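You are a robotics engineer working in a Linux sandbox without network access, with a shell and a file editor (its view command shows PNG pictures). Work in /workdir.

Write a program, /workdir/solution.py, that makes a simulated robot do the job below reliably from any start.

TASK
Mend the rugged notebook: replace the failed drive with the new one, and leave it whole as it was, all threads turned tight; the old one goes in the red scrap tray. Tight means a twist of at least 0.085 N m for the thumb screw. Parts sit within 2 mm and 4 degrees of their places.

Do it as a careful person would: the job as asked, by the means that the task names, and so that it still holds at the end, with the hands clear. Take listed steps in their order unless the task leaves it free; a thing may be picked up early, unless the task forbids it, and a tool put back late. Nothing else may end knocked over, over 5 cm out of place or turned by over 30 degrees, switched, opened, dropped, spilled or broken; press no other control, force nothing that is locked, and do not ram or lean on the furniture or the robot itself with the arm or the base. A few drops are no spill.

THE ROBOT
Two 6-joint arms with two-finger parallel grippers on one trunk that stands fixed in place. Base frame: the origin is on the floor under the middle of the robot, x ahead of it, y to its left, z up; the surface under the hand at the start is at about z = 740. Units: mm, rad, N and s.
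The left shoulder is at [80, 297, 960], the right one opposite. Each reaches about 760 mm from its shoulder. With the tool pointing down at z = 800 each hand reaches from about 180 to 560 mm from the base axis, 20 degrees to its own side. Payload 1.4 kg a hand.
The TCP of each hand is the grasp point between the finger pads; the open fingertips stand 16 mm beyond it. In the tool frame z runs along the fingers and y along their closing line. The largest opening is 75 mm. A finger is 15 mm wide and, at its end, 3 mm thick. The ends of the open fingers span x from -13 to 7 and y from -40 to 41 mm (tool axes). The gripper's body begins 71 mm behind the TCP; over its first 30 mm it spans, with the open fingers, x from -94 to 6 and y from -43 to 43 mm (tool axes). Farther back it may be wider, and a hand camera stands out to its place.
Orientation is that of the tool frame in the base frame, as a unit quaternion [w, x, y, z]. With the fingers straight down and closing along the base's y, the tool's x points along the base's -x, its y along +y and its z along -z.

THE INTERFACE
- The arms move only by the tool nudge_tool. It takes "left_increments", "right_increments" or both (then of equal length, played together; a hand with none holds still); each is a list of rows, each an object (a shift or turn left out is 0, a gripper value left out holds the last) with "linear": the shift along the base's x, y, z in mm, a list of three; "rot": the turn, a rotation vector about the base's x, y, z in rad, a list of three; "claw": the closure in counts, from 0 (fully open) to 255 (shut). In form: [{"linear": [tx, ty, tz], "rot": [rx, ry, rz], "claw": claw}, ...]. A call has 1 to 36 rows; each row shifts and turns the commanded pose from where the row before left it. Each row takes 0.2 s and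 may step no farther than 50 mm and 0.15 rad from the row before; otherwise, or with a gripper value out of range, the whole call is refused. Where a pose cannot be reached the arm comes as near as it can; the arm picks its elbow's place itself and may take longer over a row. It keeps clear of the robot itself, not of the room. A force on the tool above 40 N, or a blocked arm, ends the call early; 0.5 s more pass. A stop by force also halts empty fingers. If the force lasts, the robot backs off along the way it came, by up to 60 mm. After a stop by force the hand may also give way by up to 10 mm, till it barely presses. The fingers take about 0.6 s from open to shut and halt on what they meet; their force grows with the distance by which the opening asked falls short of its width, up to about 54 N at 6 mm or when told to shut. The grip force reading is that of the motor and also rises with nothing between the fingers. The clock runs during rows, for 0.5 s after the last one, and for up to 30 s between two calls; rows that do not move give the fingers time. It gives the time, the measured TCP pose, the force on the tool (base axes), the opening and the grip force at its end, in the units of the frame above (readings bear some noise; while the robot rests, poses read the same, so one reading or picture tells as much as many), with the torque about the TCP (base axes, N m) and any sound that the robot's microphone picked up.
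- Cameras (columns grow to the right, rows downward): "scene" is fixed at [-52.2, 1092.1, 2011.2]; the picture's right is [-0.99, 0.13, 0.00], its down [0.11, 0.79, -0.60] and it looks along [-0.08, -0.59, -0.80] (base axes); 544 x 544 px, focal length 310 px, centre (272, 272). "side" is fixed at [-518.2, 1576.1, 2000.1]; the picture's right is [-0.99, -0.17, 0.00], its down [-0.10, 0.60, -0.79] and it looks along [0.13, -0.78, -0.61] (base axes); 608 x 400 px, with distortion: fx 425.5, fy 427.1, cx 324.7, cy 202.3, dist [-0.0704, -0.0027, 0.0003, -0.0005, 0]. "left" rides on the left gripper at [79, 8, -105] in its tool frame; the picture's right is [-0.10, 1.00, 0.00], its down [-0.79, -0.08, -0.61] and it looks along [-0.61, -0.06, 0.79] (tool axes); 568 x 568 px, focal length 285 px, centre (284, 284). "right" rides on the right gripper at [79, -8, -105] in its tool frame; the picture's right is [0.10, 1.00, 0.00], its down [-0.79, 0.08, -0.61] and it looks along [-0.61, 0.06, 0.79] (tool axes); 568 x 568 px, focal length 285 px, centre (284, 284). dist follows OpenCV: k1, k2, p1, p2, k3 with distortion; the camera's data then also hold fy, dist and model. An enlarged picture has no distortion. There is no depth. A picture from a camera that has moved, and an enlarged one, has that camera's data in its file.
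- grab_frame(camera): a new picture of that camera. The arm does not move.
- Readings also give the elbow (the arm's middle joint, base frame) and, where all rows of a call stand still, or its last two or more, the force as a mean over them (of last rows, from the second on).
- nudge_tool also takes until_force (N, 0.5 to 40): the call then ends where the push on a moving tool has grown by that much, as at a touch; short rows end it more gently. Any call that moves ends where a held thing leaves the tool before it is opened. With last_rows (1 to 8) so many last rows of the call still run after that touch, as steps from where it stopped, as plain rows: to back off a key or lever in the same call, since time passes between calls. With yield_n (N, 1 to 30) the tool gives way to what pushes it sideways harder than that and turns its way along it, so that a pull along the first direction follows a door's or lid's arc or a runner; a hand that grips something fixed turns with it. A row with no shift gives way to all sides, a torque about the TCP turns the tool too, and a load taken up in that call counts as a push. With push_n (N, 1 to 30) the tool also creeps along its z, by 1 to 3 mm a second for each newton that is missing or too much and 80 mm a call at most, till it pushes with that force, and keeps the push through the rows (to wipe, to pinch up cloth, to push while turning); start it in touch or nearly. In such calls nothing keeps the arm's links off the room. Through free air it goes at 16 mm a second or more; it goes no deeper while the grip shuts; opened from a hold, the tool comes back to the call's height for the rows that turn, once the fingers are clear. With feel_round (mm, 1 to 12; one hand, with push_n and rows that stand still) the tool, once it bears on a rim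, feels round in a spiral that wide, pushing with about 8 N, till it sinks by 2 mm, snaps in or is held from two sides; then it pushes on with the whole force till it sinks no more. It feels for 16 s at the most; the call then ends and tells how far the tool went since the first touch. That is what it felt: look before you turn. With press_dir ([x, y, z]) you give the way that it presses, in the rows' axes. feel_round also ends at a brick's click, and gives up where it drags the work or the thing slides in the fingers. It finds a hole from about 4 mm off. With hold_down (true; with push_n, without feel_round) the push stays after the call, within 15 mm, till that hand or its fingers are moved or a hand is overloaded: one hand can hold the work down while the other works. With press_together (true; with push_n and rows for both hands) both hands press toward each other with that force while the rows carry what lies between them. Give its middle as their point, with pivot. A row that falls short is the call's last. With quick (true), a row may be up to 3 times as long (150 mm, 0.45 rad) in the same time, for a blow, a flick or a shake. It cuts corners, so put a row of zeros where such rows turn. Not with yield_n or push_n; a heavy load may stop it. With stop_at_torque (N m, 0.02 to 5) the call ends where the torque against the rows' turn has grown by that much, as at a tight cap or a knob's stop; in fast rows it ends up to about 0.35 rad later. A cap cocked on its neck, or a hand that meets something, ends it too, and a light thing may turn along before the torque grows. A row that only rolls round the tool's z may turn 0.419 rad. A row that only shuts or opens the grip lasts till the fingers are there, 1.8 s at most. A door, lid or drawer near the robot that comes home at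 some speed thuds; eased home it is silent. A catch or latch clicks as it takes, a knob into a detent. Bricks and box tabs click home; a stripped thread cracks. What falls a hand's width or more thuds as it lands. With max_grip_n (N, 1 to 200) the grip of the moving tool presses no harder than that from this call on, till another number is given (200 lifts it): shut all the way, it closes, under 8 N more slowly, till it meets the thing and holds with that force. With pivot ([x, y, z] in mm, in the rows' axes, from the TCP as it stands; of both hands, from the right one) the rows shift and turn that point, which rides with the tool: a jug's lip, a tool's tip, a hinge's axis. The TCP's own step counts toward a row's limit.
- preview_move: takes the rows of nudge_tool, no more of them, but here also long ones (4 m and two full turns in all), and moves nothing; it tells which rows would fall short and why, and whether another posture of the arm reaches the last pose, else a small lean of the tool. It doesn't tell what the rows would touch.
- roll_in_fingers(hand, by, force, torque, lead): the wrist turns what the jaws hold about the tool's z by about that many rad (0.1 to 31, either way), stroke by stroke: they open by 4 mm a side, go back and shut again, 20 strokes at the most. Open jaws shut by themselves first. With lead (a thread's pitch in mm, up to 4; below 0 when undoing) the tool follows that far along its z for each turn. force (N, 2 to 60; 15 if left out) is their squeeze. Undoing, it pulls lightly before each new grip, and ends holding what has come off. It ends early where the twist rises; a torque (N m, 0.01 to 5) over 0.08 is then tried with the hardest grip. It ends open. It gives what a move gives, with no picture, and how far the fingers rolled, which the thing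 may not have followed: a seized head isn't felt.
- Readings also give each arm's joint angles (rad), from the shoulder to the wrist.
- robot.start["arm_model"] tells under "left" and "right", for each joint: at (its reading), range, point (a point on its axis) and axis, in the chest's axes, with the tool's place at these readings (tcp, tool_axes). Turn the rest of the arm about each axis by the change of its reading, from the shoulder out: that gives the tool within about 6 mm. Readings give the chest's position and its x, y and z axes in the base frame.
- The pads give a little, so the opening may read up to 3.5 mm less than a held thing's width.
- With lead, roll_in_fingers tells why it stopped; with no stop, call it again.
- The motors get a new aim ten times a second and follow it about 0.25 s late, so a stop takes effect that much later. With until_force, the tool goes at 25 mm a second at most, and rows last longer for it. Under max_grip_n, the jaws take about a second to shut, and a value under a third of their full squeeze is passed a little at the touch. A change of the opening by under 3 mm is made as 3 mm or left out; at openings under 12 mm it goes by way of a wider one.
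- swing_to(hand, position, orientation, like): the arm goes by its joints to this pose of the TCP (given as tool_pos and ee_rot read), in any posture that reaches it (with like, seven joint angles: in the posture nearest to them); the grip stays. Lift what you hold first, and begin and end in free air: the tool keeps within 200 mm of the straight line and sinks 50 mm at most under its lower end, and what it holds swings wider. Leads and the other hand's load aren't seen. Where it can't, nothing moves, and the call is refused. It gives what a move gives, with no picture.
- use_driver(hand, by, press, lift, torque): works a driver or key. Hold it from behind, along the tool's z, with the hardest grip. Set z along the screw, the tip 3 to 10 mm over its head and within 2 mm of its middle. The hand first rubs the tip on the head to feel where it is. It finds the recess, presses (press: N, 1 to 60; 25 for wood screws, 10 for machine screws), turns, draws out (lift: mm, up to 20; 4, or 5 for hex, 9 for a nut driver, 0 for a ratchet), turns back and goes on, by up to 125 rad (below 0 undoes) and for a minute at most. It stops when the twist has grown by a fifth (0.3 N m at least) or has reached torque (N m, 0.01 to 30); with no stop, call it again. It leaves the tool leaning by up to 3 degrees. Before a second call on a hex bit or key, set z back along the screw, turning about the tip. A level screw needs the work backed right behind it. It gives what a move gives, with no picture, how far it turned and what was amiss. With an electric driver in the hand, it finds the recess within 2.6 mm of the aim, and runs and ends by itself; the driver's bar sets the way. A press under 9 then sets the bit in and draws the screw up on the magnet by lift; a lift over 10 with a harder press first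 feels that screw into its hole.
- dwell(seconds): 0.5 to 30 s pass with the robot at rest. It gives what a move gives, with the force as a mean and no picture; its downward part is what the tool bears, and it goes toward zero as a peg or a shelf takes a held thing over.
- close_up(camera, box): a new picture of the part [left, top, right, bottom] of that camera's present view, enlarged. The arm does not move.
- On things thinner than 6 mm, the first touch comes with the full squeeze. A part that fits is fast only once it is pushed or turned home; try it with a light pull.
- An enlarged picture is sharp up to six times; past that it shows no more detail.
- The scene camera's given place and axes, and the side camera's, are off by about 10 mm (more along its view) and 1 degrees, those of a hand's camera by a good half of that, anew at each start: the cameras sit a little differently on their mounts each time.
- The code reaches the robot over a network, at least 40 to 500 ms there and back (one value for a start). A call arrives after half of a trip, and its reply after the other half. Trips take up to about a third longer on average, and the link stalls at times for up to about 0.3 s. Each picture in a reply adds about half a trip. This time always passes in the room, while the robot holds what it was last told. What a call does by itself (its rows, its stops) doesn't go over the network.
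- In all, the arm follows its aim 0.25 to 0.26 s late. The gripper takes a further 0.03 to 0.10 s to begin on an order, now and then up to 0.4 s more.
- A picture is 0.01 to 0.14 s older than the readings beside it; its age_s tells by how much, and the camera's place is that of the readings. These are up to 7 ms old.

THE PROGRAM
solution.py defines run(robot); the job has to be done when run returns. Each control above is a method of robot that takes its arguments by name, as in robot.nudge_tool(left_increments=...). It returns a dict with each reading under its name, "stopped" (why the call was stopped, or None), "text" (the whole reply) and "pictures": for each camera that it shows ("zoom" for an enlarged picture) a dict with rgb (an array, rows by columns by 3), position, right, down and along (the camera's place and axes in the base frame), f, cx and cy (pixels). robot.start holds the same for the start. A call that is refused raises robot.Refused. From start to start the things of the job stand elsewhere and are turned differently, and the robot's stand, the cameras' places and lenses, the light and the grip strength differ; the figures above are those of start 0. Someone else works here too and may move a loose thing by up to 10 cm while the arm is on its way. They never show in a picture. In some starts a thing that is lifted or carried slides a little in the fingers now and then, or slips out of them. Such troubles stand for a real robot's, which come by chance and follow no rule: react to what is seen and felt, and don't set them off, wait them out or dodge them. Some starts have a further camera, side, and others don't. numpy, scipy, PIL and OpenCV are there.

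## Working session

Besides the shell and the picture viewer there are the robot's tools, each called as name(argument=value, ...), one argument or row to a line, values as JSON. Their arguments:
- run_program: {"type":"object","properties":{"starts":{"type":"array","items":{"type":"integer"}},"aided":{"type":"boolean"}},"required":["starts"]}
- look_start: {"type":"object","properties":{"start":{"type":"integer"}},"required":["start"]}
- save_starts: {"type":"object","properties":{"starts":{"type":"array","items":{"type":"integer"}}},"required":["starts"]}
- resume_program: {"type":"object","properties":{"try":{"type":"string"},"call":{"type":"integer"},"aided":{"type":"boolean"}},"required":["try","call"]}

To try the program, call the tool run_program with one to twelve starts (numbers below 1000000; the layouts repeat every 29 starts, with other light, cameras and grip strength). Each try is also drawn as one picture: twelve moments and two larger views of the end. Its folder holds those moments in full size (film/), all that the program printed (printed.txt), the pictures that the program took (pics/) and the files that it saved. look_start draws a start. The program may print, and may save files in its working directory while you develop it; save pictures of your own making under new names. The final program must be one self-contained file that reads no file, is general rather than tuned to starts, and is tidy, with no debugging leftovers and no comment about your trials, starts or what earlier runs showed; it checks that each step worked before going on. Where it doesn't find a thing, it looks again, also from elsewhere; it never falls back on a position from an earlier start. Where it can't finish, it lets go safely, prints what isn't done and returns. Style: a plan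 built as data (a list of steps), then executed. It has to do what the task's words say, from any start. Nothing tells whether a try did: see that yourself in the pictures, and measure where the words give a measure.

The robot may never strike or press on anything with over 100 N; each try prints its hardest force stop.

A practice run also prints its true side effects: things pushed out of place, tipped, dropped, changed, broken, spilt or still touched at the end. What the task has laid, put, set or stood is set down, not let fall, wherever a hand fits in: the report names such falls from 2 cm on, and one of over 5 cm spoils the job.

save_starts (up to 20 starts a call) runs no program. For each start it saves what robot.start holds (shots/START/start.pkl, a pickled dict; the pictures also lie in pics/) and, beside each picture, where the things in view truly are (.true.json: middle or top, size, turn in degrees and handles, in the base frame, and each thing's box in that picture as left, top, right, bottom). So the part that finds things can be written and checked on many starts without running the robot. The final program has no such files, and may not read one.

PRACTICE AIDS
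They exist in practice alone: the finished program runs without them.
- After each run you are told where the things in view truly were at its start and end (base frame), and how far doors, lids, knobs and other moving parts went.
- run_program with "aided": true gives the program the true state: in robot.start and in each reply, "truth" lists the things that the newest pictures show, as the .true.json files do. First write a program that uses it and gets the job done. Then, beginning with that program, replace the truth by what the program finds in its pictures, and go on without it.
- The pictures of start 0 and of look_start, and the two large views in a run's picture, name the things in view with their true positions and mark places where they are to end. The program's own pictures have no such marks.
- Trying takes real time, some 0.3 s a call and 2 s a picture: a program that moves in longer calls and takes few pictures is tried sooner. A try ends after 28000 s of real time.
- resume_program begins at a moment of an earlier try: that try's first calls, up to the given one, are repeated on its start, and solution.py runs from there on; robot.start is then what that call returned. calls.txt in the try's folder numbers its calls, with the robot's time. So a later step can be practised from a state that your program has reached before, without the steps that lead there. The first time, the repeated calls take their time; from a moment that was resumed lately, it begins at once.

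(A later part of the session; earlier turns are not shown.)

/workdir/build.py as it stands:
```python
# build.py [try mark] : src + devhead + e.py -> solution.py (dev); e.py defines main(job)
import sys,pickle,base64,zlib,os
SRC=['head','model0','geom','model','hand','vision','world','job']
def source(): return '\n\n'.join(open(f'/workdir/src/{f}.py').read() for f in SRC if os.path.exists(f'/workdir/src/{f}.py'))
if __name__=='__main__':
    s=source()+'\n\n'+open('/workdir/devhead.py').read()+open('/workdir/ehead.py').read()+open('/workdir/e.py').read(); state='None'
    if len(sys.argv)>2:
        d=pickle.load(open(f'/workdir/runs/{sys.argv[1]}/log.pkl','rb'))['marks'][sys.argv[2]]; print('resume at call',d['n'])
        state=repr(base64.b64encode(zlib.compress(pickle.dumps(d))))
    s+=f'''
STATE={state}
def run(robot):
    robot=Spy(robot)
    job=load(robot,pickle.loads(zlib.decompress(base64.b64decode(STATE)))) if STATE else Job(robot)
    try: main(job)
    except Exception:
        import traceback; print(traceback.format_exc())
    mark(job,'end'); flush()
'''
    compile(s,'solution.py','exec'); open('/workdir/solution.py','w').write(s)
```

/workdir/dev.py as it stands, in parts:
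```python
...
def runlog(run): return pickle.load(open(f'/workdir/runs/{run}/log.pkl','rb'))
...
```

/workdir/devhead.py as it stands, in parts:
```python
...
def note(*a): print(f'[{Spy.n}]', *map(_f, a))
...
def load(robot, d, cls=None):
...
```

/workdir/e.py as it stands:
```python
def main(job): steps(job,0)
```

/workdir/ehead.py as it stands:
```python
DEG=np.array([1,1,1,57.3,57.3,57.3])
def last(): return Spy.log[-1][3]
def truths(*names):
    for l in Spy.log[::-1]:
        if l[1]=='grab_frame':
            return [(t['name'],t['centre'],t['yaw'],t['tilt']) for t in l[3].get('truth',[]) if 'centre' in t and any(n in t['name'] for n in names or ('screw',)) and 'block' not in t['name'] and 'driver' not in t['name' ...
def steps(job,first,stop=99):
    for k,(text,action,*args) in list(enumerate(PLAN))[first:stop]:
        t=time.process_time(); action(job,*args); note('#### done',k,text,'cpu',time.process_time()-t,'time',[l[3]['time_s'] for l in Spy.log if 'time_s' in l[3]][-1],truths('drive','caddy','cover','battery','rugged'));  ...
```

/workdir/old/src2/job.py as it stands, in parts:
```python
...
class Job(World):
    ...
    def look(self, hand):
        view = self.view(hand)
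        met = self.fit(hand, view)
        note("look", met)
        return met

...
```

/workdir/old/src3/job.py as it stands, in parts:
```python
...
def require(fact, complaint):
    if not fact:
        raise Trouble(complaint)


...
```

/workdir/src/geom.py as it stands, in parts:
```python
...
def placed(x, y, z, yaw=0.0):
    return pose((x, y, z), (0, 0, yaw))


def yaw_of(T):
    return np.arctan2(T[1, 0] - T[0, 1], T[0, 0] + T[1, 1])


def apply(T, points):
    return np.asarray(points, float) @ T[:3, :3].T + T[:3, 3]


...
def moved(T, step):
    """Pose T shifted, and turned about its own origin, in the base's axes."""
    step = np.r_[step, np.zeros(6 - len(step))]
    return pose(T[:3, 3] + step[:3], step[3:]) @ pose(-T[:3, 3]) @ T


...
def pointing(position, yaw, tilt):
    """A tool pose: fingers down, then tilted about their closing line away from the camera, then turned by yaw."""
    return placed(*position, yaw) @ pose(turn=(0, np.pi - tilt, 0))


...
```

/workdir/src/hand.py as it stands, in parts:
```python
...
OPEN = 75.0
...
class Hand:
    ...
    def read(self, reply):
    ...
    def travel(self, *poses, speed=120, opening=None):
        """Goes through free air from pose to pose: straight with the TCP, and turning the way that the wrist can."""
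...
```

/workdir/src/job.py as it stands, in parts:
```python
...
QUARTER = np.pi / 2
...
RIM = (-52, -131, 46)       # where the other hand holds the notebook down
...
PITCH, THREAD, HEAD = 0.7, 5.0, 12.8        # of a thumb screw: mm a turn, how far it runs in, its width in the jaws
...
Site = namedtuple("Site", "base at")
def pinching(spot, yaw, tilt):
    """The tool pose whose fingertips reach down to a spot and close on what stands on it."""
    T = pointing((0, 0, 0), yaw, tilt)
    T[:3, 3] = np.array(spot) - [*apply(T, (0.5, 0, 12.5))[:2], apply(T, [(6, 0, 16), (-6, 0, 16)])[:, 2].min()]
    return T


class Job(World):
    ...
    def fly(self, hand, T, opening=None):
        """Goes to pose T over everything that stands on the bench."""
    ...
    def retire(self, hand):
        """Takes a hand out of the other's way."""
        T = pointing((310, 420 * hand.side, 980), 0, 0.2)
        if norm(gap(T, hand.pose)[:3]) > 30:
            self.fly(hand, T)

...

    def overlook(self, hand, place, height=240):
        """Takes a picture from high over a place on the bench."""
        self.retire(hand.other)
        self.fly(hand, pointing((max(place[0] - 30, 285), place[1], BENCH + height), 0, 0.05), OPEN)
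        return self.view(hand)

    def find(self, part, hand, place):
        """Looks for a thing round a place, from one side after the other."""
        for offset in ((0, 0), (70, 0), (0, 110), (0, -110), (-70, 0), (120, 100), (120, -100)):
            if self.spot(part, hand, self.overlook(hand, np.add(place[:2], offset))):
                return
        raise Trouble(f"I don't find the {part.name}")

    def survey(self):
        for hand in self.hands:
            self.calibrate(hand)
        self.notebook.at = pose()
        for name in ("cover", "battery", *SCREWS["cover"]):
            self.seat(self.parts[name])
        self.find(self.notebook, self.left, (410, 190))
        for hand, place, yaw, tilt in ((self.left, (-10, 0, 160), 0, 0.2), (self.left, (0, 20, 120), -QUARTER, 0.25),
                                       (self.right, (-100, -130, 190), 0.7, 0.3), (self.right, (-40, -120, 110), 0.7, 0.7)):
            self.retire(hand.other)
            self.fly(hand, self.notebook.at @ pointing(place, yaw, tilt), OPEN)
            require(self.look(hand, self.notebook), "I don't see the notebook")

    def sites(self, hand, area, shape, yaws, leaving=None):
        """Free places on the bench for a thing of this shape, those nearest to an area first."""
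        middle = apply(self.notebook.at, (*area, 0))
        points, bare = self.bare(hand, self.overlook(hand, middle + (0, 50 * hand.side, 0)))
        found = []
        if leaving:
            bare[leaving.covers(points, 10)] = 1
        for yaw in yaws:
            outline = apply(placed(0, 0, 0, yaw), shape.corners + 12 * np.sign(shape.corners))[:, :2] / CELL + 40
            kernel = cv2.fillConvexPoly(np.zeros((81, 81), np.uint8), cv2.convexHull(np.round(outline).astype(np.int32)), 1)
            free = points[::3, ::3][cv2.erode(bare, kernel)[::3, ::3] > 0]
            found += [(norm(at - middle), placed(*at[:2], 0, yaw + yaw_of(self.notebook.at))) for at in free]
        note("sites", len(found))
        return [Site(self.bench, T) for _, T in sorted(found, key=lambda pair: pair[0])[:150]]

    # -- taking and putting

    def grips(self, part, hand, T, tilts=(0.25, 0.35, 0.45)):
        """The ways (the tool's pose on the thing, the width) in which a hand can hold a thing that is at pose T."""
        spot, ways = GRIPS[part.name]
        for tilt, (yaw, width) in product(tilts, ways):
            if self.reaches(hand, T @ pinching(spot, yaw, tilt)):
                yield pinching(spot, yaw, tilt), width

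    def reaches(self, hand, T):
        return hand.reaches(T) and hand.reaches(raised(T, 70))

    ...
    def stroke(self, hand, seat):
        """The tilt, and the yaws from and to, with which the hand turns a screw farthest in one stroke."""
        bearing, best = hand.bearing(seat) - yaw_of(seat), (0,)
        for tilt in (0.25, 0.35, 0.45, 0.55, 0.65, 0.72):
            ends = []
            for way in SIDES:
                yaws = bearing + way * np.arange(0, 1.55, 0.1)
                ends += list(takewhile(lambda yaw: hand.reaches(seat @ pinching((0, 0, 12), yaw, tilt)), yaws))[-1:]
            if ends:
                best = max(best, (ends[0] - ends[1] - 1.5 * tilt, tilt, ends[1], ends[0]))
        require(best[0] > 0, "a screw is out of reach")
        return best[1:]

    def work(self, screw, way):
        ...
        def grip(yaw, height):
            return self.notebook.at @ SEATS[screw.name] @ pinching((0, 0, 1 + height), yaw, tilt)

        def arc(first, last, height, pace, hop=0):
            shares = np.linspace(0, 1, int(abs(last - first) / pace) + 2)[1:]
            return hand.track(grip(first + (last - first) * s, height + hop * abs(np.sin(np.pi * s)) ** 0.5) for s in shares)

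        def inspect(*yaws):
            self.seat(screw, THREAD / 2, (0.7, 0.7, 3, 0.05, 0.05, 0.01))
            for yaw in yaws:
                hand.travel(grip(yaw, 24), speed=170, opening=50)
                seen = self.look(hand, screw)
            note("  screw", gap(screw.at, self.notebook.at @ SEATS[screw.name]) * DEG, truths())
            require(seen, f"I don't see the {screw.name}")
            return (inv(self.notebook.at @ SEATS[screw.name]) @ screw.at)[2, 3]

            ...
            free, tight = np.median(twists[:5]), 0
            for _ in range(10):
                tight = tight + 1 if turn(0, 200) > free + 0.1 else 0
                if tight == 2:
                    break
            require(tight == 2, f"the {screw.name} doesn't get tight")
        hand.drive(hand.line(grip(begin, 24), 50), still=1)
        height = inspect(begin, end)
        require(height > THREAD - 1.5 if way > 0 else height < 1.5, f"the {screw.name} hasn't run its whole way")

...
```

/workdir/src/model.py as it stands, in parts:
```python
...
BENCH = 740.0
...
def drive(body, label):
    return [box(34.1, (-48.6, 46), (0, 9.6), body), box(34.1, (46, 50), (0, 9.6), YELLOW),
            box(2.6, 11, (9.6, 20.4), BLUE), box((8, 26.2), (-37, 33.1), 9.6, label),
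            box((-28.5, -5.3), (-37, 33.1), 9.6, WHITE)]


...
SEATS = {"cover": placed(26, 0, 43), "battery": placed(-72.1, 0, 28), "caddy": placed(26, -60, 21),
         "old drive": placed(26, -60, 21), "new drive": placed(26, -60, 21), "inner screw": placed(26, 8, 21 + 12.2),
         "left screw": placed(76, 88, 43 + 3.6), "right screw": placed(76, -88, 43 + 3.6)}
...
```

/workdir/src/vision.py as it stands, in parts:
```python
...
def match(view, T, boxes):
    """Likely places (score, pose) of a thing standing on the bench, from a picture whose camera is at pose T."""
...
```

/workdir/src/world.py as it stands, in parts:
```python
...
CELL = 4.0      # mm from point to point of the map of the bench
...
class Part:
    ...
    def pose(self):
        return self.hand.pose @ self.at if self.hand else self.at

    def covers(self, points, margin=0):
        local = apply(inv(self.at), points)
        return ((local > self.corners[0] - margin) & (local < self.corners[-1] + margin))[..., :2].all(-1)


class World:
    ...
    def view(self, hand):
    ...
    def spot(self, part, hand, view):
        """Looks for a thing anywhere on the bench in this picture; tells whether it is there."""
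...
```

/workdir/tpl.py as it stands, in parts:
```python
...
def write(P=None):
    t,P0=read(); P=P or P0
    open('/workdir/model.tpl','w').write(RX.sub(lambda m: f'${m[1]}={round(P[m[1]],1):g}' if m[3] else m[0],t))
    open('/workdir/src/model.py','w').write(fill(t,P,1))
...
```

```bash
cd /workdir && python - <<'EOF'
p='src/job.py'; s=open(p).read()
a=s.index('    def overlook('); b=s.index('    def find(')
s=s[:a]+'''    def hover(self, hand, place, height=240, yaw=0.0, tilt=0.05):
        """Brings a hand high over a place on the bench, or as near to that as it can, leaning toward the place."""
        T = pointing((max(place[0] - 30, 285), place[1], BENCH + height), yaw, tilt)
        bearing = hand.bearing(T)
        nearer = [placed(*place[:2], BENCH, bearing) @ pointing((-30 - 300 * lean, 0, height), 0, lean) for lean in (0.2, 0.35, 0.5, 0.7)]
        self.retire(hand.other)
        self.fly(hand, next(filter(hand.reaches, [T, *nearer]), nearer[-1]), OPEN)

'''+s[b:]
s=s.replace('''            if self.spot(part, hand, self.overlook(hand, np.add(place[:2], offset))):
''','''            self.hover(hand, np.add(place[:2], offset))
            if self.spot(part, hand, self.view(hand)):
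''')
s=s.replace('''        for hand, place, yaw, tilt in ((self.left, (-10, 0, 160), 0, 0.2), (self.left, (0, 20, 120), -QUARTER, 0.25),
                                       (self.right, (-100, -130, 190), 0.7, 0.3), (self.right, (-40, -120, 110), 0.7, 0.7)):
            self.retire(hand.other)
            self.fly(hand, self.notebook.at @ pointing(place, yaw, tilt), OPEN)
''','''        for hand, place, *how in ((self.left, (20, 0, 0), 160, 0, 0.2), (self.left, (30, 20, 0), 120, -QUARTER, 0.25),
                                  (self.right, (-70, -130, 0), 190, 0.7, 0.3), (self.right, (-10, -120, 0), 110, 0.7, 0.7)):
            self.hover(hand, apply(self.notebook.at, place), *how)
''')
a=s.index('    def sites('); b=s.index('    # -- taking and putting')
s=s[:a]+'''    def sites(self, hand, area, shape, yaws, leaving=None):
        """Yields free places on the bench for a thing of this shape, the nearest to an area first; looks farther if need be."""
        middle, bare = apply(self.notebook.at, (*area, 0)), 0
        for ahead, aside in ((0, 50), (110, 110), (0, 160)):
            self.hover(hand, middle + (ahead, aside * hand.side, 0))
            points, seen = self.bare(hand, self.view(hand))
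            bare, found = bare | seen, []
            if leaving:
                bare[leaving.covers(points, 10)] = 1
            for yaw in yaws:
                outline = apply(placed(0, 0, 0, yaw), shape.corners + 12 * np.sign(shape.corners))[:, :2] / CELL + 40
                kernel = cv2.fillConvexPoly(np.zeros((81, 81), np.uint8), cv2.convexHull(np.int32(outline.round())), 1)
                free = points[::3, ::3][cv2.erode(bare, kernel)[::3, ::3] > 0]
                found += [(norm(at - middle), placed(*at[:2], 0, yaw + yaw_of(self.notebook.at))) for at in free]
            note("sites", len(found))
            yield from (Site(self.bench, T) for _, T in sorted(found, key=lambda pair: pair[0])[:150])

'''+s[b:]
s=s.replace('''            for yaw in yaws:
                hand.travel(grip(yaw, 24), speed=170, opening=50)
                seen = self.look(hand, screw)
''','''            hand.travel(grip(first, 24), opening=50)
            seen = self.look(hand, screw)
            hand.drive(arc(first, last, 24, 0.28), still=3, quick=True)
            seen = self.look(hand, screw) or seen
''').replace('def inspect(*yaws)','def inspect(first, last)')
s=s.replace('''require(height > THREAD - 1.5 if way > 0 else height < 1.5,''','''require(height > THREAD / 2 if way > 0 else height < 1.5,''')
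s=s.replace('''hand.reaches(seat @ pinching((0, 0, 12), yaw, tilt))''','''hand.reaches(seat @ pinching((0, 0, 20), yaw, tilt))''')
open(p,'w').write(s)
EOF
cat > offl.py <<'EOF'
# offline planning check for each layout
exec(open('/workdir/dev.py').read())
L=runlog('030_start13'); job=load(None,L['marks']['0'])
for h in job.hands: h.error=np.zeros(15); h.limits[2,0]=0.35
for nb in ((535,215),(435,165),(485,115),(485,165),(485,215),(385,215)):
    job.notebook.at=placed(*nb,740); print('NB',nb)
    for n in ('left screw','right screw','inner screw'):
        try: t,a,b=job.stroke(job.left,job.notebook.at@SEATS[n]); print('  ',n,t,round(b-a,2),round(a,2),round(b,2))
        except Trouble as e: print('  ',n,e)
    for n in ('battery','cover','caddy','old drive'):
        g=list(job.grips(job.parts[n],job.left,job.notebook.at@SEATS[n],(0.25,.35,.45,.55,.65,.75))); print('  ',n,[(round(np.arccos(-T[2,2]),2),round(np.degrees(np.arctan2(-T[0,1],T[1,1])))) for T,w in g][:8])
    o=job.right; hold=pinching(RIM,o.bearing(job.notebook.at@pose(RIM))-0.1,0.85); print('   hold',o.reaches(job.notebook.at@hold),o.reaches(job.notebook.at@moved(hold,(-30,-35,40))))
EOF
python offl.py | sed 's/np.float64//g'
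```

```text
NB (535, 215)
   left screw 0.65 2.4 -1.19 1.21
   right screw 0.65 2.0 -1.3 0.7
   inner screw 0.25 3.0 -1.65 1.35
   battery [((0.25), -90), ((0.25), 90), ((0.35), -90), ((0.35), 90), ((0.45), -90), ((0.45), 90), ((0.55), -90), ((0.55), 90)]
   cover [((0.25), -90), ((0.35), -90), ((0.45), -90), ((0.55), -90), ((0.65), -90), ((0.75), -90)]
   caddy [((0.35), 0), ((0.45), 0), ((0.55), 0), ((0.65), 0), ((0.75), 0)]
   old drive [((0.25), 0), ((0.35), -90), ((0.35), 0), ((0.45), -90), ((0.45), 0), ((0.55), -90), ((0.55), 0), ((0.65), -90)]
   hold True True
NB (435, 165)
   left screw 0.25 3.0 -1.6 1.4
   right screw 0.25 3.0 -1.96 1.04
   inner screw 0.25 3.0 -1.81 1.19
   battery [((0.25), -90), ((0.25), 90), ((0.35), -90), ((0.45), -90), ((0.55), -90), ((0.65), -90), ((0.75), -90)]
   cover [((0.25), -90), ((0.25), 90), ((0.35), -90), ((0.35), 90), ((0.45), -90), ((0.45), 90), ((0.55), -90), ((0.65), -90)]
   caddy [((0.25), 0), ((0.35), 0), ((0.45), 0), ((0.55), 0), ((0.65), 0), ((0.75), 0)]
   old drive [((0.25), -90), ((0.25), 0), ((0.35), -90), ((0.35), 0), ((0.45), -90), ((0.45), 0), ((0.55), -90), ((0.55), 0)]
   hold True True
NB (485, 115)
   left screw 0.25 3.0 -1.69 1.31
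   right screw 0.72 2.2 -1.6 0.6
   inner screw 0.25 3.0 -1.87 1.13
   battery [((0.25), -90), ((0.35), -90), ((0.45), -90), ((0.55), -90), ((0.65), -90), ((0.75), -90)]
   cover [((0.25), -90), ((0.25), 90), ((0.35), -90), ((0.45), -90), ((0.55), -90), ((0.65), -90), ((0.75), -90)]
   caddy [((0.35), 0), ((0.45), 0), ((0.55), 0), ((0.65), 0), ((0.75), 0)]
   old drive [((0.25), -90), ((0.25), 0), ((0.35), -90), ((0.35), 0), ((0.45), -90), ((0.45), 0), ((0.55), -90), ((0.55), 0)]
   hold True True
NB (485, 165)
   left screw 0.25 3.0 -1.59 1.41
   right screw 0.55 2.4 -1.62 0.78
   inner screw 0.25 3.0 -1.77 1.23
   battery [((0.25), -90), ((0.25), 90), ((0.35), -90), ((0.35), 90), ((0.45), -90), ((0.55), -90), ((0.65), -90), ((0.75), -90)]
   cover [((0.25), -90), ((0.25), 90), ((0.35), -90), ((0.35), 90), ((0.45), -90), ((0.55), -90), ((0.65), -90), ((0.75), -90)]
   caddy [((0.25), 0), ((0.35), 0), ((0.45), 0), ((0.55), 0), ((0.65), 0), ((0.75), 0)]
   old drive [((0.25), -90), ((0.25), 90), ((0.25), 0), ((0.35), -90), ((0.35), 0), ((0.45), -90), ((0.45), 0), ((0.55), -90)]
   hold True True
NB (485, 215)
   left screw 0.25 3.0 -1.49 1.51
   right screw 0.35 2.6 -1.63 0.97
   inner screw 0.25 3.0 -1.67 1.33
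   battery [((0.25), -90), ((0.25), 90), ((0.35), -90), ((0.35), 90), ((0.45), -90), ((0.45), 90), ((0.55), -90), ((0.55), 90)]
   cover [((0.25), -90), ((0.25), 90), ((0.35), -90), ((0.35), 90), ((0.45), -90), ((0.45), 90), ((0.55), -90), ((0.55), 90)]
   caddy [((0.25), 0), ((0.35), 0), ((0.45), 0), ((0.55), 0), ((0.65), 0), ((0.75), 0)]
   old drive [((0.25), -90), ((0.25), 90), ((0.25), 0), ((0.35), -90), ((0.35), 90), ((0.35), 0), ((0.45), -90), ((0.45), 0)]
   hold True True
NB (385, 215)
   left screw 0.25 3.0 -1.49 1.51
   right screw 0.25 3.0 -1.91 1.09
   inner screw 0.25 3.0 -1.72 1.28
   battery [((0.25), -90), ((0.25), 90), ((0.35), -90), ((0.35), 90), ((0.45), -90), ((0.55), -90), ((0.65), -90), ((0.75), -90)]
   cover [((0.25), -90), ((0.25), 90), ((0.35), -90), ((0.35), 90), ((0.45), -90), ((0.45), 90), ((0.55), -90), ((0.55), 90)]
   caddy [((0.25), 0), ((0.35), 0), ((0.45), 0), ((0.55), 0), ((0.65), 0), ((0.75), 0)]
   old drive [((0.25), -90), ((0.25), 90), ((0.25), 0), ((0.35), -90), ((0.35), 0), ((0.45), -90), ((0.45), 0), ((0.55), -90)]
   hold True True
```

```bash
cd /workdir && python build.py && cat > rep.sh <<'EOF'
#!/bin/bash
# rep.sh run [from-call] : compact log
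awk -v n="${2:-0}" '{ if (match($0,/^\[[0-9]+\]/)) c=substr($0,2,RLENGTH-2)+0; if (c>=n) print }' /workdir/runs/$1/printed.txt | grep -v "^\[[0-9]*\]  *\(turn\|back\) \|== mark\|^ *[~^]*$\|t=time.process\|def main\|try: main" | sed "s/thumb screw/S/g; s/service cover/cover/; s/clip-in //; s/rugged //; s/\.0\b//g; s/'//g; s/notebook:/nb:/" | cut -c1-${3:-230}
EOF
chmod +x rep.sh
```

```text
(no output)
```

run_program(
  starts=[13,1,0,2],
  aided=true,
)

```text
start 13: the program ran to its end; ended at 757 s after 257 calls; force stops 0; side effects: none; picture: runs/031_start13/film.png
truly, at the start (base frame, mm): service cover middle [411.0, 215.0, 789.0], turned -90.0 degrees; drive middle [237.0, -125.0, 750.0], turned 110.0 degrees; clip-in battery middle [323.0, 215.0, 782.0], turned -90.0 degrees; thumb screw middle [461.0, 303.0, 786.0], turned -90.0 degrees; thumb screw middle [461.0, 127.0, 786.0], turned -90.0 degrees; red scrap tray top [474.0, -65.0, 744.0], turned -86.0 degrees; rugged notebook middle [385.0, 215.0, 771.0], turned -90.0 degrees; screw block middle [360.0, -50.0, 748.0], turned -90.0 degrees; red scrap tray middle [474.0, -65.0, 752.0], turned -86.0 degrees; cooler clip middle [279.0, -315.0, 762.0], turned -90.0 degrees; steel thumb nut middle [231.0, -315.0, 757.0], turned 90.0 degrees; notebook leaflet middle [616.0, 317.0, 873.0], turned -90.0 degrees; cooler clip middle [279.0, -360.0, 762.0], turned -90.0 degrees; steel thumb nut middle [231.0, -361.0, 757.0], turned 90.0 degrees; parts block middle [255.0, -385.0, 746.0], turned -90.0 degrees; beeper middle [279.0, -405.0, 754.0], turned -90.0 degrees
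truly, at the end (base frame, mm): steel caddy middle [312.0, 575.0, 751.0], turned 0.0 degrees; service cover middle [324.0, 451.0, 774.0], turned 1.0 degrees; drive middle [237.0, -125.0, 750.0], turned 110.0 degrees; clip-in battery middle [324.0, 462.0, 754.0], turned 1.0 degrees; thumb screw middle [411.0, 504.0, 771.0], turned -143.0 degrees; failed drive middle [446.0, 562.0, 750.0], turned 0.0 degrees; red scrap tray top [474.0, -65.0, 744.0], turned -86.0 degrees; screw block middle [360.0, -50.0, 748.0], turned -90.0 degrees; red scrap tray middle [474.0, -65.0, 752.0], turned -86.0 degrees; rugged notebook middle [385.0, 215.0, 771.0], turned -90.0 degrees; cooler clip middle [279.0, -315.0, 762.0], turned -90.0 degrees; steel thumb nut middle [231.0, -315.0, 757.0], turned 90.0 degrees; notebook leaflet middle [616.0, 317.0, 873.0], turned -90.0 degrees; cooler clip middle [279.0, -360.0, 762.0], turned -90.0 degrees; steel thumb nut middle [231.0, -361.0, 757.0], turned 90.0 degrees; red precision screwdriver middle [322.0, 745.0, 747.0], turned 4.0 degrees
ites 25
[230] route 5.20 [-0.    2.61 27.79 -0.2  -0.2  -1.56] [439.84 565.91   0.  ] 1.57
[232] look notebook:0.66 old drive:0.83
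[234] look notebook:0.57 old drive:0.96
[234]   align 0.34 [-0.09 -0.16 -1.13  0.05 -0.15 -0.  ]
[235]   at grip [-1.92  1.01 -0.74  0.18  0.47 -0.14] [0.55 0.13 2.8 ]
[236]   shut 4.20 [-0.2   0.56 -0.96  0.08  0.02 -0.13]
[237] look notebook:0.51 old drive:0.91
[239] look notebook:0.79 cover:1.00
[241]   holding [-1.98 -1.97 -5.65 -1.06  0.35 -0.05] [-0.31 -0.56 18.34]
[242] EXTRA heard:pop
[242]   pulled [-2.5   1.09 61.61  0.34  0.78 -0.28] [-1.24 -0.16 -3.01] pop
[247] look cover:0.63 caddy:0.89 old drive:0.79
[249] look cover:0.51 caddy:1.00 old drive:0.81
[250]   put [-0.9  -0.25 -0.08  0.03  0.11 -0.03] [-3.27 -1.68  3.13]
[254] look cover:0.56 caddy:0.76 old drive:0.91
[254] #### done 7 take out the failed drive cpu 2.22 time 748.60 [('steel caddy', [312.0, 575.0, 751.0], 0.0, 0), ('service cover', [324.0, 451.0, 774.0], 1.0, 0), ('drive', [237.0, -125.0, 750.0], 110.0, 0), ('clip-in battery', [324.0, 462.0, 754.0], 1.0, 0), ('failed drive', [446.0, 562.0, 750.0], 0.0, 0)]
[254] == mark 7
[257] guess new drive 0.61 [ 234.2  -127.82] -2.83 notebook:0.89 new drive:0.79
[257] guess new drive 0.58 [ 486.17 -298.73] 1.57 notebook:0.90 new drive:0.34
[257] guess new drive 0.53 [385.38  80.33] -1.57 notebook:0.90 new drive:0.16
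Traceback (most recent call last):
  File "solution.py", line 1339, in run
    try: main(job)
         ~~~~^^^^^
  File "solution.py", line 1333, in main
    def main(job): steps(job,0)
                   ~~~~~^^^^^^^
  File "solution.py", line 1332, in steps
    t=time.process_time(); action(job,*args); note('#### done',k,text,'cpu',time.process_time()-t,'time',[l[3]['time_s'] for l in Spy.log if 'time_s' in l[3]][-1],truths('drive','caddy','cover','battery','rugged')); mark(job,str(k))
                           ~~~~~~^^^^^^^^^^^
  File "solution.py", line 1234, in fetch
    self.carry(part, self.right, (site for site in sites if self.route(part, self.left, seat, site.base.at @ site.at)))
    ~~~~~~~~~~^^^^^^^^^^^^^^^^^^^^^^^^^^^^^^^^^^^^^^^^^^^^^^^^^^^^^^^^^^^^^^^^^^^^^^^^^^^^^^^^^^^^^^^^^^^^^^^^^^^^^^^^^
  File "solution.py", line 1238, in carry
    require(route, f"I find no way for the {part.name}")
    ~~~~~~~^^^^^^^^^^^^^^^^^^^^^^^^^^^^^^^^^^^^^^^^^^^^^
  File "solution.py", line 194, in require
    raise Trouble(complaint)
<run_path>.Trouble: I find no way for the new drive

[257] == mark end

start 1: the program ran to its end; ended at 862 s after 301 calls; force stops 0; side effects: wl failed is still touched; picture: runs/031_start1/film.png
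truly, at the start (base frame, mm): service cover middle [461.0, 165.0, 789.0], turned -90.0 degrees; drive middle [290.0, -130.0, 750.0], turned -110.0 degrees; clip-in battery middle [373.0, 165.0, 782.0], turned -90.0 degrees; thumb screw middle [511.0, 253.0, 786.0], turned -90.0 degrees; thumb screw middle [511.0, 77.0, 786.0], turned -90.0 degrees; red scrap tray top [548.0, -148.0, 744.0], turned -107.0 degrees; rugged notebook middle [435.0, 165.0, 771.0], turned -90.0 degrees; screw block middle [410.0, -100.0, 748.0], turned -90.0 degrees; steel thumb nut middle [281.0, -365.0, 757.0], turned 90.0 degrees; cooler clip middle [329.0, -365.0, 762.0], turned -90.0 degrees; red scrap tray middle [548.0, -148.0, 752.0], turned -107.0 degrees; notebook leaflet middle [678.0, 206.0, 873.0], turned -90.0 degrees; cooler clip middle [329.0, -410.0, 762.0], turned -90.0 degrees
truly, at the end (base frame, mm): steel caddy middle [361.0, 523.0, 751.0], turned 0.0 degrees; service cover middle [394.0, 400.0, 774.0], turned -1.0 degrees; drive middle [460.0, 105.0, 771.0], turned -90.0 degrees; clip-in battery middle [393.0, 411.0, 754.0], turned 0.0 degrees; failed drive middle [597.0, 475.0, 752.0], turned 0.0 degrees; red scrap tray top [548.0, -148.0, 744.0], turned -107.0 degrees; cooler clip middle [329.0, -410.0, 762.0], turned -90.0 degrees; steel thumb nut middle [281.0, -411.0, 757.0], turned 90.0 degrees; cooler clip middle [329.0, -365.0, 762.0], turned -90.0 degrees; steel thumb nut middle [281.0, -457.0, 757.0], turned 90.0 degrees; beeper middle [329.0, -455.0, 754.0], turned -90.0 degrees; steel thumb nut middle [281.0, -365.0, 757.0], turned 90.0 degrees; parts block middle [305.0, -435.0, 746.0], turned -90.0 degrees; steel thumb nut middle [281.0, -503.0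, 757.0], turned 90.0 degrees; yellow precision screwdriver middle [421.0, 695.0, 747.0], turned 2.0 degrees; processor pad middle [300.0, -585.0, 746.0], turned -90.0 degrees
3.5 ]
[286] look notebook:0.62 new drive:0.99
[286]   offset [ 0.1  -0.2   0.01  0.    0.01  0.07] [0.01 0.01 0.   0.  ]
[286] #### done 9 fit the new drive cpu 2.04 time 828.90 [('service cover', [394.0, 400.0, 774.0], -1.0, 0), ('drive', [460.0, 105.0, 771.0], -90.0, 0), ('clip-in battery', [393.0, 411.0, 754.0], 0.0, 0), ('failed drive', [603.0, 476.0, 750.0], 0.0, 0), ('rugged notebook', [434.0, 165.0, 771.0], -90.0, 0)]
[286] == mark 9
[289] guess tray 0.72 [ 551.36 -137.46] 2.83 notebook:0.85 cover:0.98 old drive:0.84 new drive:0.97 tray:0.91
[289] guess tray 0.72 [ 551.36 -137.46] -0.31 notebook:0.85 cover:0.98 old drive:0.84 new drive:0.97 tray:0.91
[289] guess tray 0.54 [ 551.36 -111.01] 1.26 notebook:0.86 cover:0.98 old drive:0.84 new drive:0.97 tray:0.27
[291] sites 398
[291] route 5.20 [-0.    4.99 27.82 -0.35 -0.35 -1.54] [293.9  -46.24   0.  ] -0.48
[294] look old drive:0.95
[296] look old drive:0.96
[297]   align 0.99 [ 0.94  0.1  -1.03  0.27 -0.38 -0.11]
[298]   at grip [-0.74  0.11 -1.02 -0.14  0.24 -0.05] [3.46 2.11 3.98]
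[299]   shut 4.20 [-0.74  0.16 -1.09 -0.12  0.23 -0.04]
[300] look cover:0.59 old drive:0.94
[301]   lifted [-4.4  -1.68  3.78 -0.47  1.24 -0.01] [ 1.21  0.39 -2.98]
Traceback (most recent call last):
  File "solution.py", line 1339, in run
    try: main(job)
         ~~~~^^^^^
  File "solution.py", line 1333, in main
    def main(job): steps(job,0)
                   ~~~~~^^^^^^^
  File "solution.py", line 1332, in steps
    t=time.process_time(); action(job,*args); note('#### done',k,text,'cpu',time.process_time()-t,'time',[l[3]['time_s'] for l in Spy.log if 'time_s' in l[3]][-1],truths('drive','caddy','cover','battery','rugged')); mark(job,str(k))
                           ~~~~~~^^^^^^^^^^^
  File "solution.py", line 1252, in scrap
    self.carry(part, self.left, (site for site in sites if self.route(part, self.right, spots, site.base.at @ site.at, tilts=tilts)))
    ~~~~~~~~~~^^^^^^^^^^^^^^^^^^^^^^^^^^^^^^^^^^^^^^^^^^^^^^^^^^^^^^^^^^^^^^^^^^^^^^^^^^^^^^^^^^^^^^^^^^^^^^^^^^^^^^^^^^^^^^^^^^^^^^^
  File "solution.py", line 1242, in carry
    self.lift(part)
    ~~~~~~~~~^^^^^^
  File "solution.py", line 1021, in lift
    require(hand.pose[2, 3] > start[2, 3] + 4, f"the {part.name} doesn't come up")
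    ~~~~~~~^^^^^^^^^^^^^^^^^^^^^^^^^^^^^^^^^^^^^^^^^^^^^^^^^^^^^^^^^^^^^^^^^^^^^^^
  File "solution.py", line 194, in require
    raise Trouble(complaint)
<run_path>.Trouble: the old drive doesn't come up

[301] == mark end

start 0: the program ran to its end; ended at 101 s after 40 calls; force stops 0; side effects: wl laptop is still touched; picture: runs/031_start0/film.png
truly, at the start (base frame, mm): service cover middle [561.0, 215.0, 789.0], turned -90.0 degrees; drive middle [396.0, -91.0, 750.0], turned -44.0 degrees; clip-in battery middle [473.0, 215.0, 782.0], turned -90.0 degrees; thumb screw middle [611.0, 303.0, 786.0], turned -90.0 degrees; thumb screw middle [611.0, 127.0, 786.0], turned -90.0 degrees; red scrap tray top [639.0, -67.0, 744.0], turned -78.0 degrees; screw block middle [510.0, -50.0, 748.0], turned -90.0 degrees; steel thumb nut middle [381.0, -315.0, 757.0], turned 90.0 degrees; rugged notebook middle [535.0, 215.0, 771.0], turned -90.0 degrees; cooler clip middle [429.0, -315.0, 762.0], turned -90.0 degrees; steel thumb nut middle [381.0, -361.0, 757.0], turned 90.0 degrees; cooler clip middle [429.0, -360.0, 762.0], turned -90.0 degrees; parts block middle [405.0, -385.0, 746.0], turned -90.0 degrees; steel thumb nut middle [381.0, -407.0, 757.0], turned 90.0 degrees; beeper middle [429.0, -405.0, 754.0], turned -90.0 degrees; red scrap tray middle [639.0, -67.0, 752.0], turned -78.0 degrees
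truly, at the end (base frame, mm): service cover middle [561.0, 215.0, 789.0], turned -90.0 degrees; drive middle [396.0, -91.0, 750.0], turned -44.0 degrees; clip-in battery middle [474.0, 215.0, 788.0], turned -90.0 degrees; thumb screw middle [611.0, 127.0, 786.0], turned -90.0 degrees; rugged notebook middle [535.0, 215.0, 771.0], turned -90.0 degrees; screw block middle [510.0, -50.0, 748.0], turned -90.0 degrees; red scrap tray middle [639.0, -67.0, 752.0], turned -78.0 degrees; notebook leaflet middle [789.0, 249.0, 873.0], turned -89.0 degrees; cooler clip middle [429.0, -315.0, 762.0], turned -90.0 degrees; steel thumb nut middle [381.0, -315.0, 757.0], turned 90.0 degrees; cooler clip middle [429.0, -360.0, 762.0], turned -90.0 degrees
.00
[15] look notebook:0.96 cover:0.99 battery:0.99 left screw:1.00
[17] look notebook:0.77 cover:0.76 battery:0.86 left screw:0.98
[20] look notebook:0.91 cover:0.47 battery:0.98 left screw:0.94 right screw:1.00
[22] look notebook:0.76 cover:0.97 battery:0.75 left screw:0.85 right screw:1.00
[22] #### done 0 find the notebook cpu 2.61 time 53.50 [('service cover', [561.0, 215.0, 789.0], -90.0, 0), ('drive', [396.0, -91.0, 750.0], -44.0, 0), ('clip-in battery', [473.0, 215.0, 782.0], -90.0, 0), ('rugged notebook', [535.0, 215.0, 771.0], -90.0, 0)]
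[22] == mark 0
[25] sites 83
[25] route 51.60 [-0.    2.61 36.79 -0.2  -0.2  -1.56] [486.57 450.41   0.  ] 1.56
[27] look notebook:0.92 cover:0.92 battery:0.91 right screw:1.00
[29] look notebook:0.80 cover:0.89 battery:0.95 right screw:1.00
[31]   align 0.66 [ 0.52 -0.21  1.32 -0.15 -0.37  0.05]
[32] look notebook:0.78 cover:0.89 battery:0.96 right screw:1.00
[32]   align 0.54 [ 0.1  -0.42  1.22 -0.15 -0.35  0.03]
[33]   at grip [-0.67  0.07 -0.82 -0.06  0.11  0.25] [ 1.82 -0.05  4.14]
[34]   shut 51.50 [ 0.31 -0.13 -1.01 -0.1  -0.11  0.19]
[35] look notebook:0.85 cover:0.93 battery:0.95 right screw:1.00
[37] look notebook:0.68 cover:0.93 right screw:0.81
[39]   holding [-3.2  -4.29 -9.11 -1.52  1.04  0.35] [-1.16 -0.83 19.27]
[40] STOP stopped in row 16 (left hand): the held thing left the tool; the commanded pose is now the measured one
[40] EXTRA heard:pop
Traceback (most recent call last):
  File "solution.py", line 1339, in run
    try: main(job)
         ~~~~^^^^^
  File "solution.py", line 1333, in main
    def main(job): steps(job,0)
                   ~~~~~^^^^^^^
  File "solution.py", line 1332, in steps
    t=time.process_time(); action(job,*args); note('#### done',k,text,'cpu',time.process_time()-t,'time',[l[3]['time_s'] for l in Spy.log if 'time_s' in l[3]][-1],truths('drive','caddy','cover','battery','rugged')); mark(job,str(k))
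                           ~~~~~~^^^^^^^^^^^
  File "solution.py", line 1207, in remove
    (self.lift if name in SCREWS else self.pull)(part)
    ~~~~~~~~~~~~~~~~~~~~~~~~~~~~~~~~~~~~~~~~~~~~^^^^^^
  File "solution.py", line 1036, in pull
    hand.drive(hand.line(raised(start, 65), 25), 0, still=2)
    ~~~~~~~~~~^^^^^^^^^^^^^^^^^^^^^^^^^^^^^^^^^^^^^^^^^^^^^^
  File "solution.py", line 314, in drive
    raise Stopped(reply["stopped"])
<run_path>.Stopped: stopped in row 16 (left hand): the held thing left the tool; the commanded pose is now the measured one

[40] == mark end

start 2: the program ran to its end; ended at 452 s after 158 calls; force stops 0; side effects: none; picture: runs/031_start2/film.png
truly, at the start (base frame, mm): service cover middle [511.0, 115.0, 789.0], turned -90.0 degrees; drive middle [334.0, -162.0, 750.0], turned -56.0 degrees; clip-in battery middle [423.0, 115.0, 782.0], turned -90.0 degrees; thumb screw middle [561.0, 203.0, 786.0], turned -90.0 degrees; thumb screw middle [561.0, 27.0, 786.0], turned -90.0 degrees; red scrap tray top [559.0, -190.0, 744.0], turned -90.0 degrees; screw block middle [460.0, -150.0, 748.0], turned -90.0 degrees; white precision screwdriver middle [330.0, 645.0, 747.0], turned -178.0 degrees; blue precision screwdriver middle [372.0, 645.0, 747.0], turned 4.0 degrees; red precision screwdriver middle [422.0, 645.0, 747.0], turned 4.0 degrees; red scrap tray middle [559.0, -190.0, 752.0], turned -90.0 degrees; rugged notebook middle [485.0, 115.0, 771.0], turned -90.0 degrees; yellow precision screwdriver middle [471.0, 645.0, 747.0], turned 2.0 degrees; cooler clip middle [379.0, -415.0, 762.0], turned -90.0 degrees; green precision screwdriver middle [319.0, 780.0, 747.0], turned -5.0 degrees; orange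 precision screwdriver middle [378.0, 780.0, 747.0], turned 177.0 degrees
truly, at the end (base frame, mm): service cover middle [511.0, 114.0, 789.0], turned -90.0 degrees; drive middle [334.0, -162.0, 750.0], turned -56.0 degrees; clip-in battery middle [429.0, 362.0, 754.0], turned 0.0 degrees; thumb screw middle [561.0, 203.0, 791.0], turned 133.0 degrees; thumb screw middle [561.0, 27.0, 791.0], turned 84.0 degrees; red scrap tray top [559.0, -190.0, 744.0], turned -90.0 degrees; rugged notebook middle [485.0, 115.0, 771.0], turned -90.0 degrees; notebook leaflet middle [734.0, 115.0, 873.0], turned -90.0 degrees; screw block middle [460.0, -150.0, 748.0], turned -90.0 degrees; steel thumb nut middle [331.0, -415.0, 757.0], turned 90.0 degrees; cooler clip middle [379.0, -415.0, 762.0], turned -90.0 degrees; steel thumb nut middle [331.0, -461.0, 757.0], turned 90.0 degrees; cooler clip middle [379.0, -460.0, 762.0], turned -90.0 degrees; red scrap tray middle [559.0, -190.0, 752.0], turned -90.0 degrees; steel thumb nut middle [331.0, -507.0, 757.0], turned 90.0 degrees; parts block middle [355.0, -485.0, 746.0], turned -90.0 degrees
n 5.00 12.60 -0.10 [2.11 0.72 0.64]
[148]      back [ 0.98  0.24 -0.21]
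[151] look notebook:0.87 cover:0.70 right screw:0.84
[153] look notebook:0.84 cover:0.72 left screw:0.63 right screw:0.83
[153]   screw [-0.01  0.21  4.14 -0.15 -0.36 -0.  ] [('thumb screw', [561.0, 203.0, 791.0], 133.0, 0), ('thumb screw', [561.0, 27.0, 791.0], 84.0, 0)]
[153] #### done 3 undo the cover's right screw cpu 2.28 time 446.50 [('service cover', [511.0, 114.0, 789.0], -90.0, 0), ('drive', [334.0, -162.0, 750.0], -56.0, 0), ('clip-in battery', [429.0, 362.0, 754.0], 0.0, 0), ('rugged notebook', [485.0, 115.0, 771.0], -90.0, 0)]
[153] == mark 3
[153] route 11.60 [-0.    2.61 21.79 -0.2  -0.2  -1.56] [ 0.   0.  28.4] 0.00
[155] EXTRA left hand out of reach, approached as far as the arm can:row 4 (row 4: the arm can't take that pose from this posture; short by 3.0 mm and 0.07 rad)
[155] blocked [ -224.61  -497.22   784.17  -167.88  -830.53 -2282.18]
[156] look notebook:0.27 cover:0.23 battery:0.00 left screw:0.02 right screw:0.20
[156]   loosened notebook:0.19 cover:0.34 battery:0.09 left screw:0.37 right screw:0.01
[156]   without 
[157] EXTRA left hand out of reach, approached as far as the arm can:row 3 (row 3: the arm can't take that pose from this posture; short by 7.0 mm and 0.122 rad)
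[157] blocked [ -200.48 -1004.88  1137.81  -109.53  -599.76 -1145.89]
[158] guess notebook 0.41 [493.9  126.87] -0.10 notebook:0.94 cover:0.80 battery:0.77 left screw:0.89 right screw:0.90
[158] guess notebook 0.32 [518.9  111.87] -0.52 notebook:0.04 cover:0.05 left screw:0.20 right screw:0.01
[158] guess notebook 0.30 [543.9  176.87] 2.20 notebook:0.09 cover:0.04 right screw:0.23
Traceback (most recent call last):
  File "solution.py", line 1339, in run
    try: main(job)
         ~~~~^^^^^
  File "solution.py", line 1333, in main
    def main(job): steps(job,0)
                   ~~~~~^^^^^^^
  File "solution.py", line 1332, in steps
    t=time.process_time(); action(job,*args); note('#### done',k,text,'cpu',time.process_time()-t,'time',[l[3]['time_s'] for l in Spy.log if 'time_s' in l[3]][-1],truths('drive','caddy','cover','battery','rugged')); mark(job,str(k))
                           ~~~~~~^^^^^^^^^^^
  File "solution.py", line 1202, in remove
    self.grasp(part, hand, grip, width)
    ~~~~~~~~~~^^^^^^^^^^^^^^^^^^^^^^^^^
  File "solution.py", line 1005, in grasp
    raise Trouble(f"the {needed.name} has been moved")
<run_path>.Trouble: the notebook has been moved

[158] == mark end
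```

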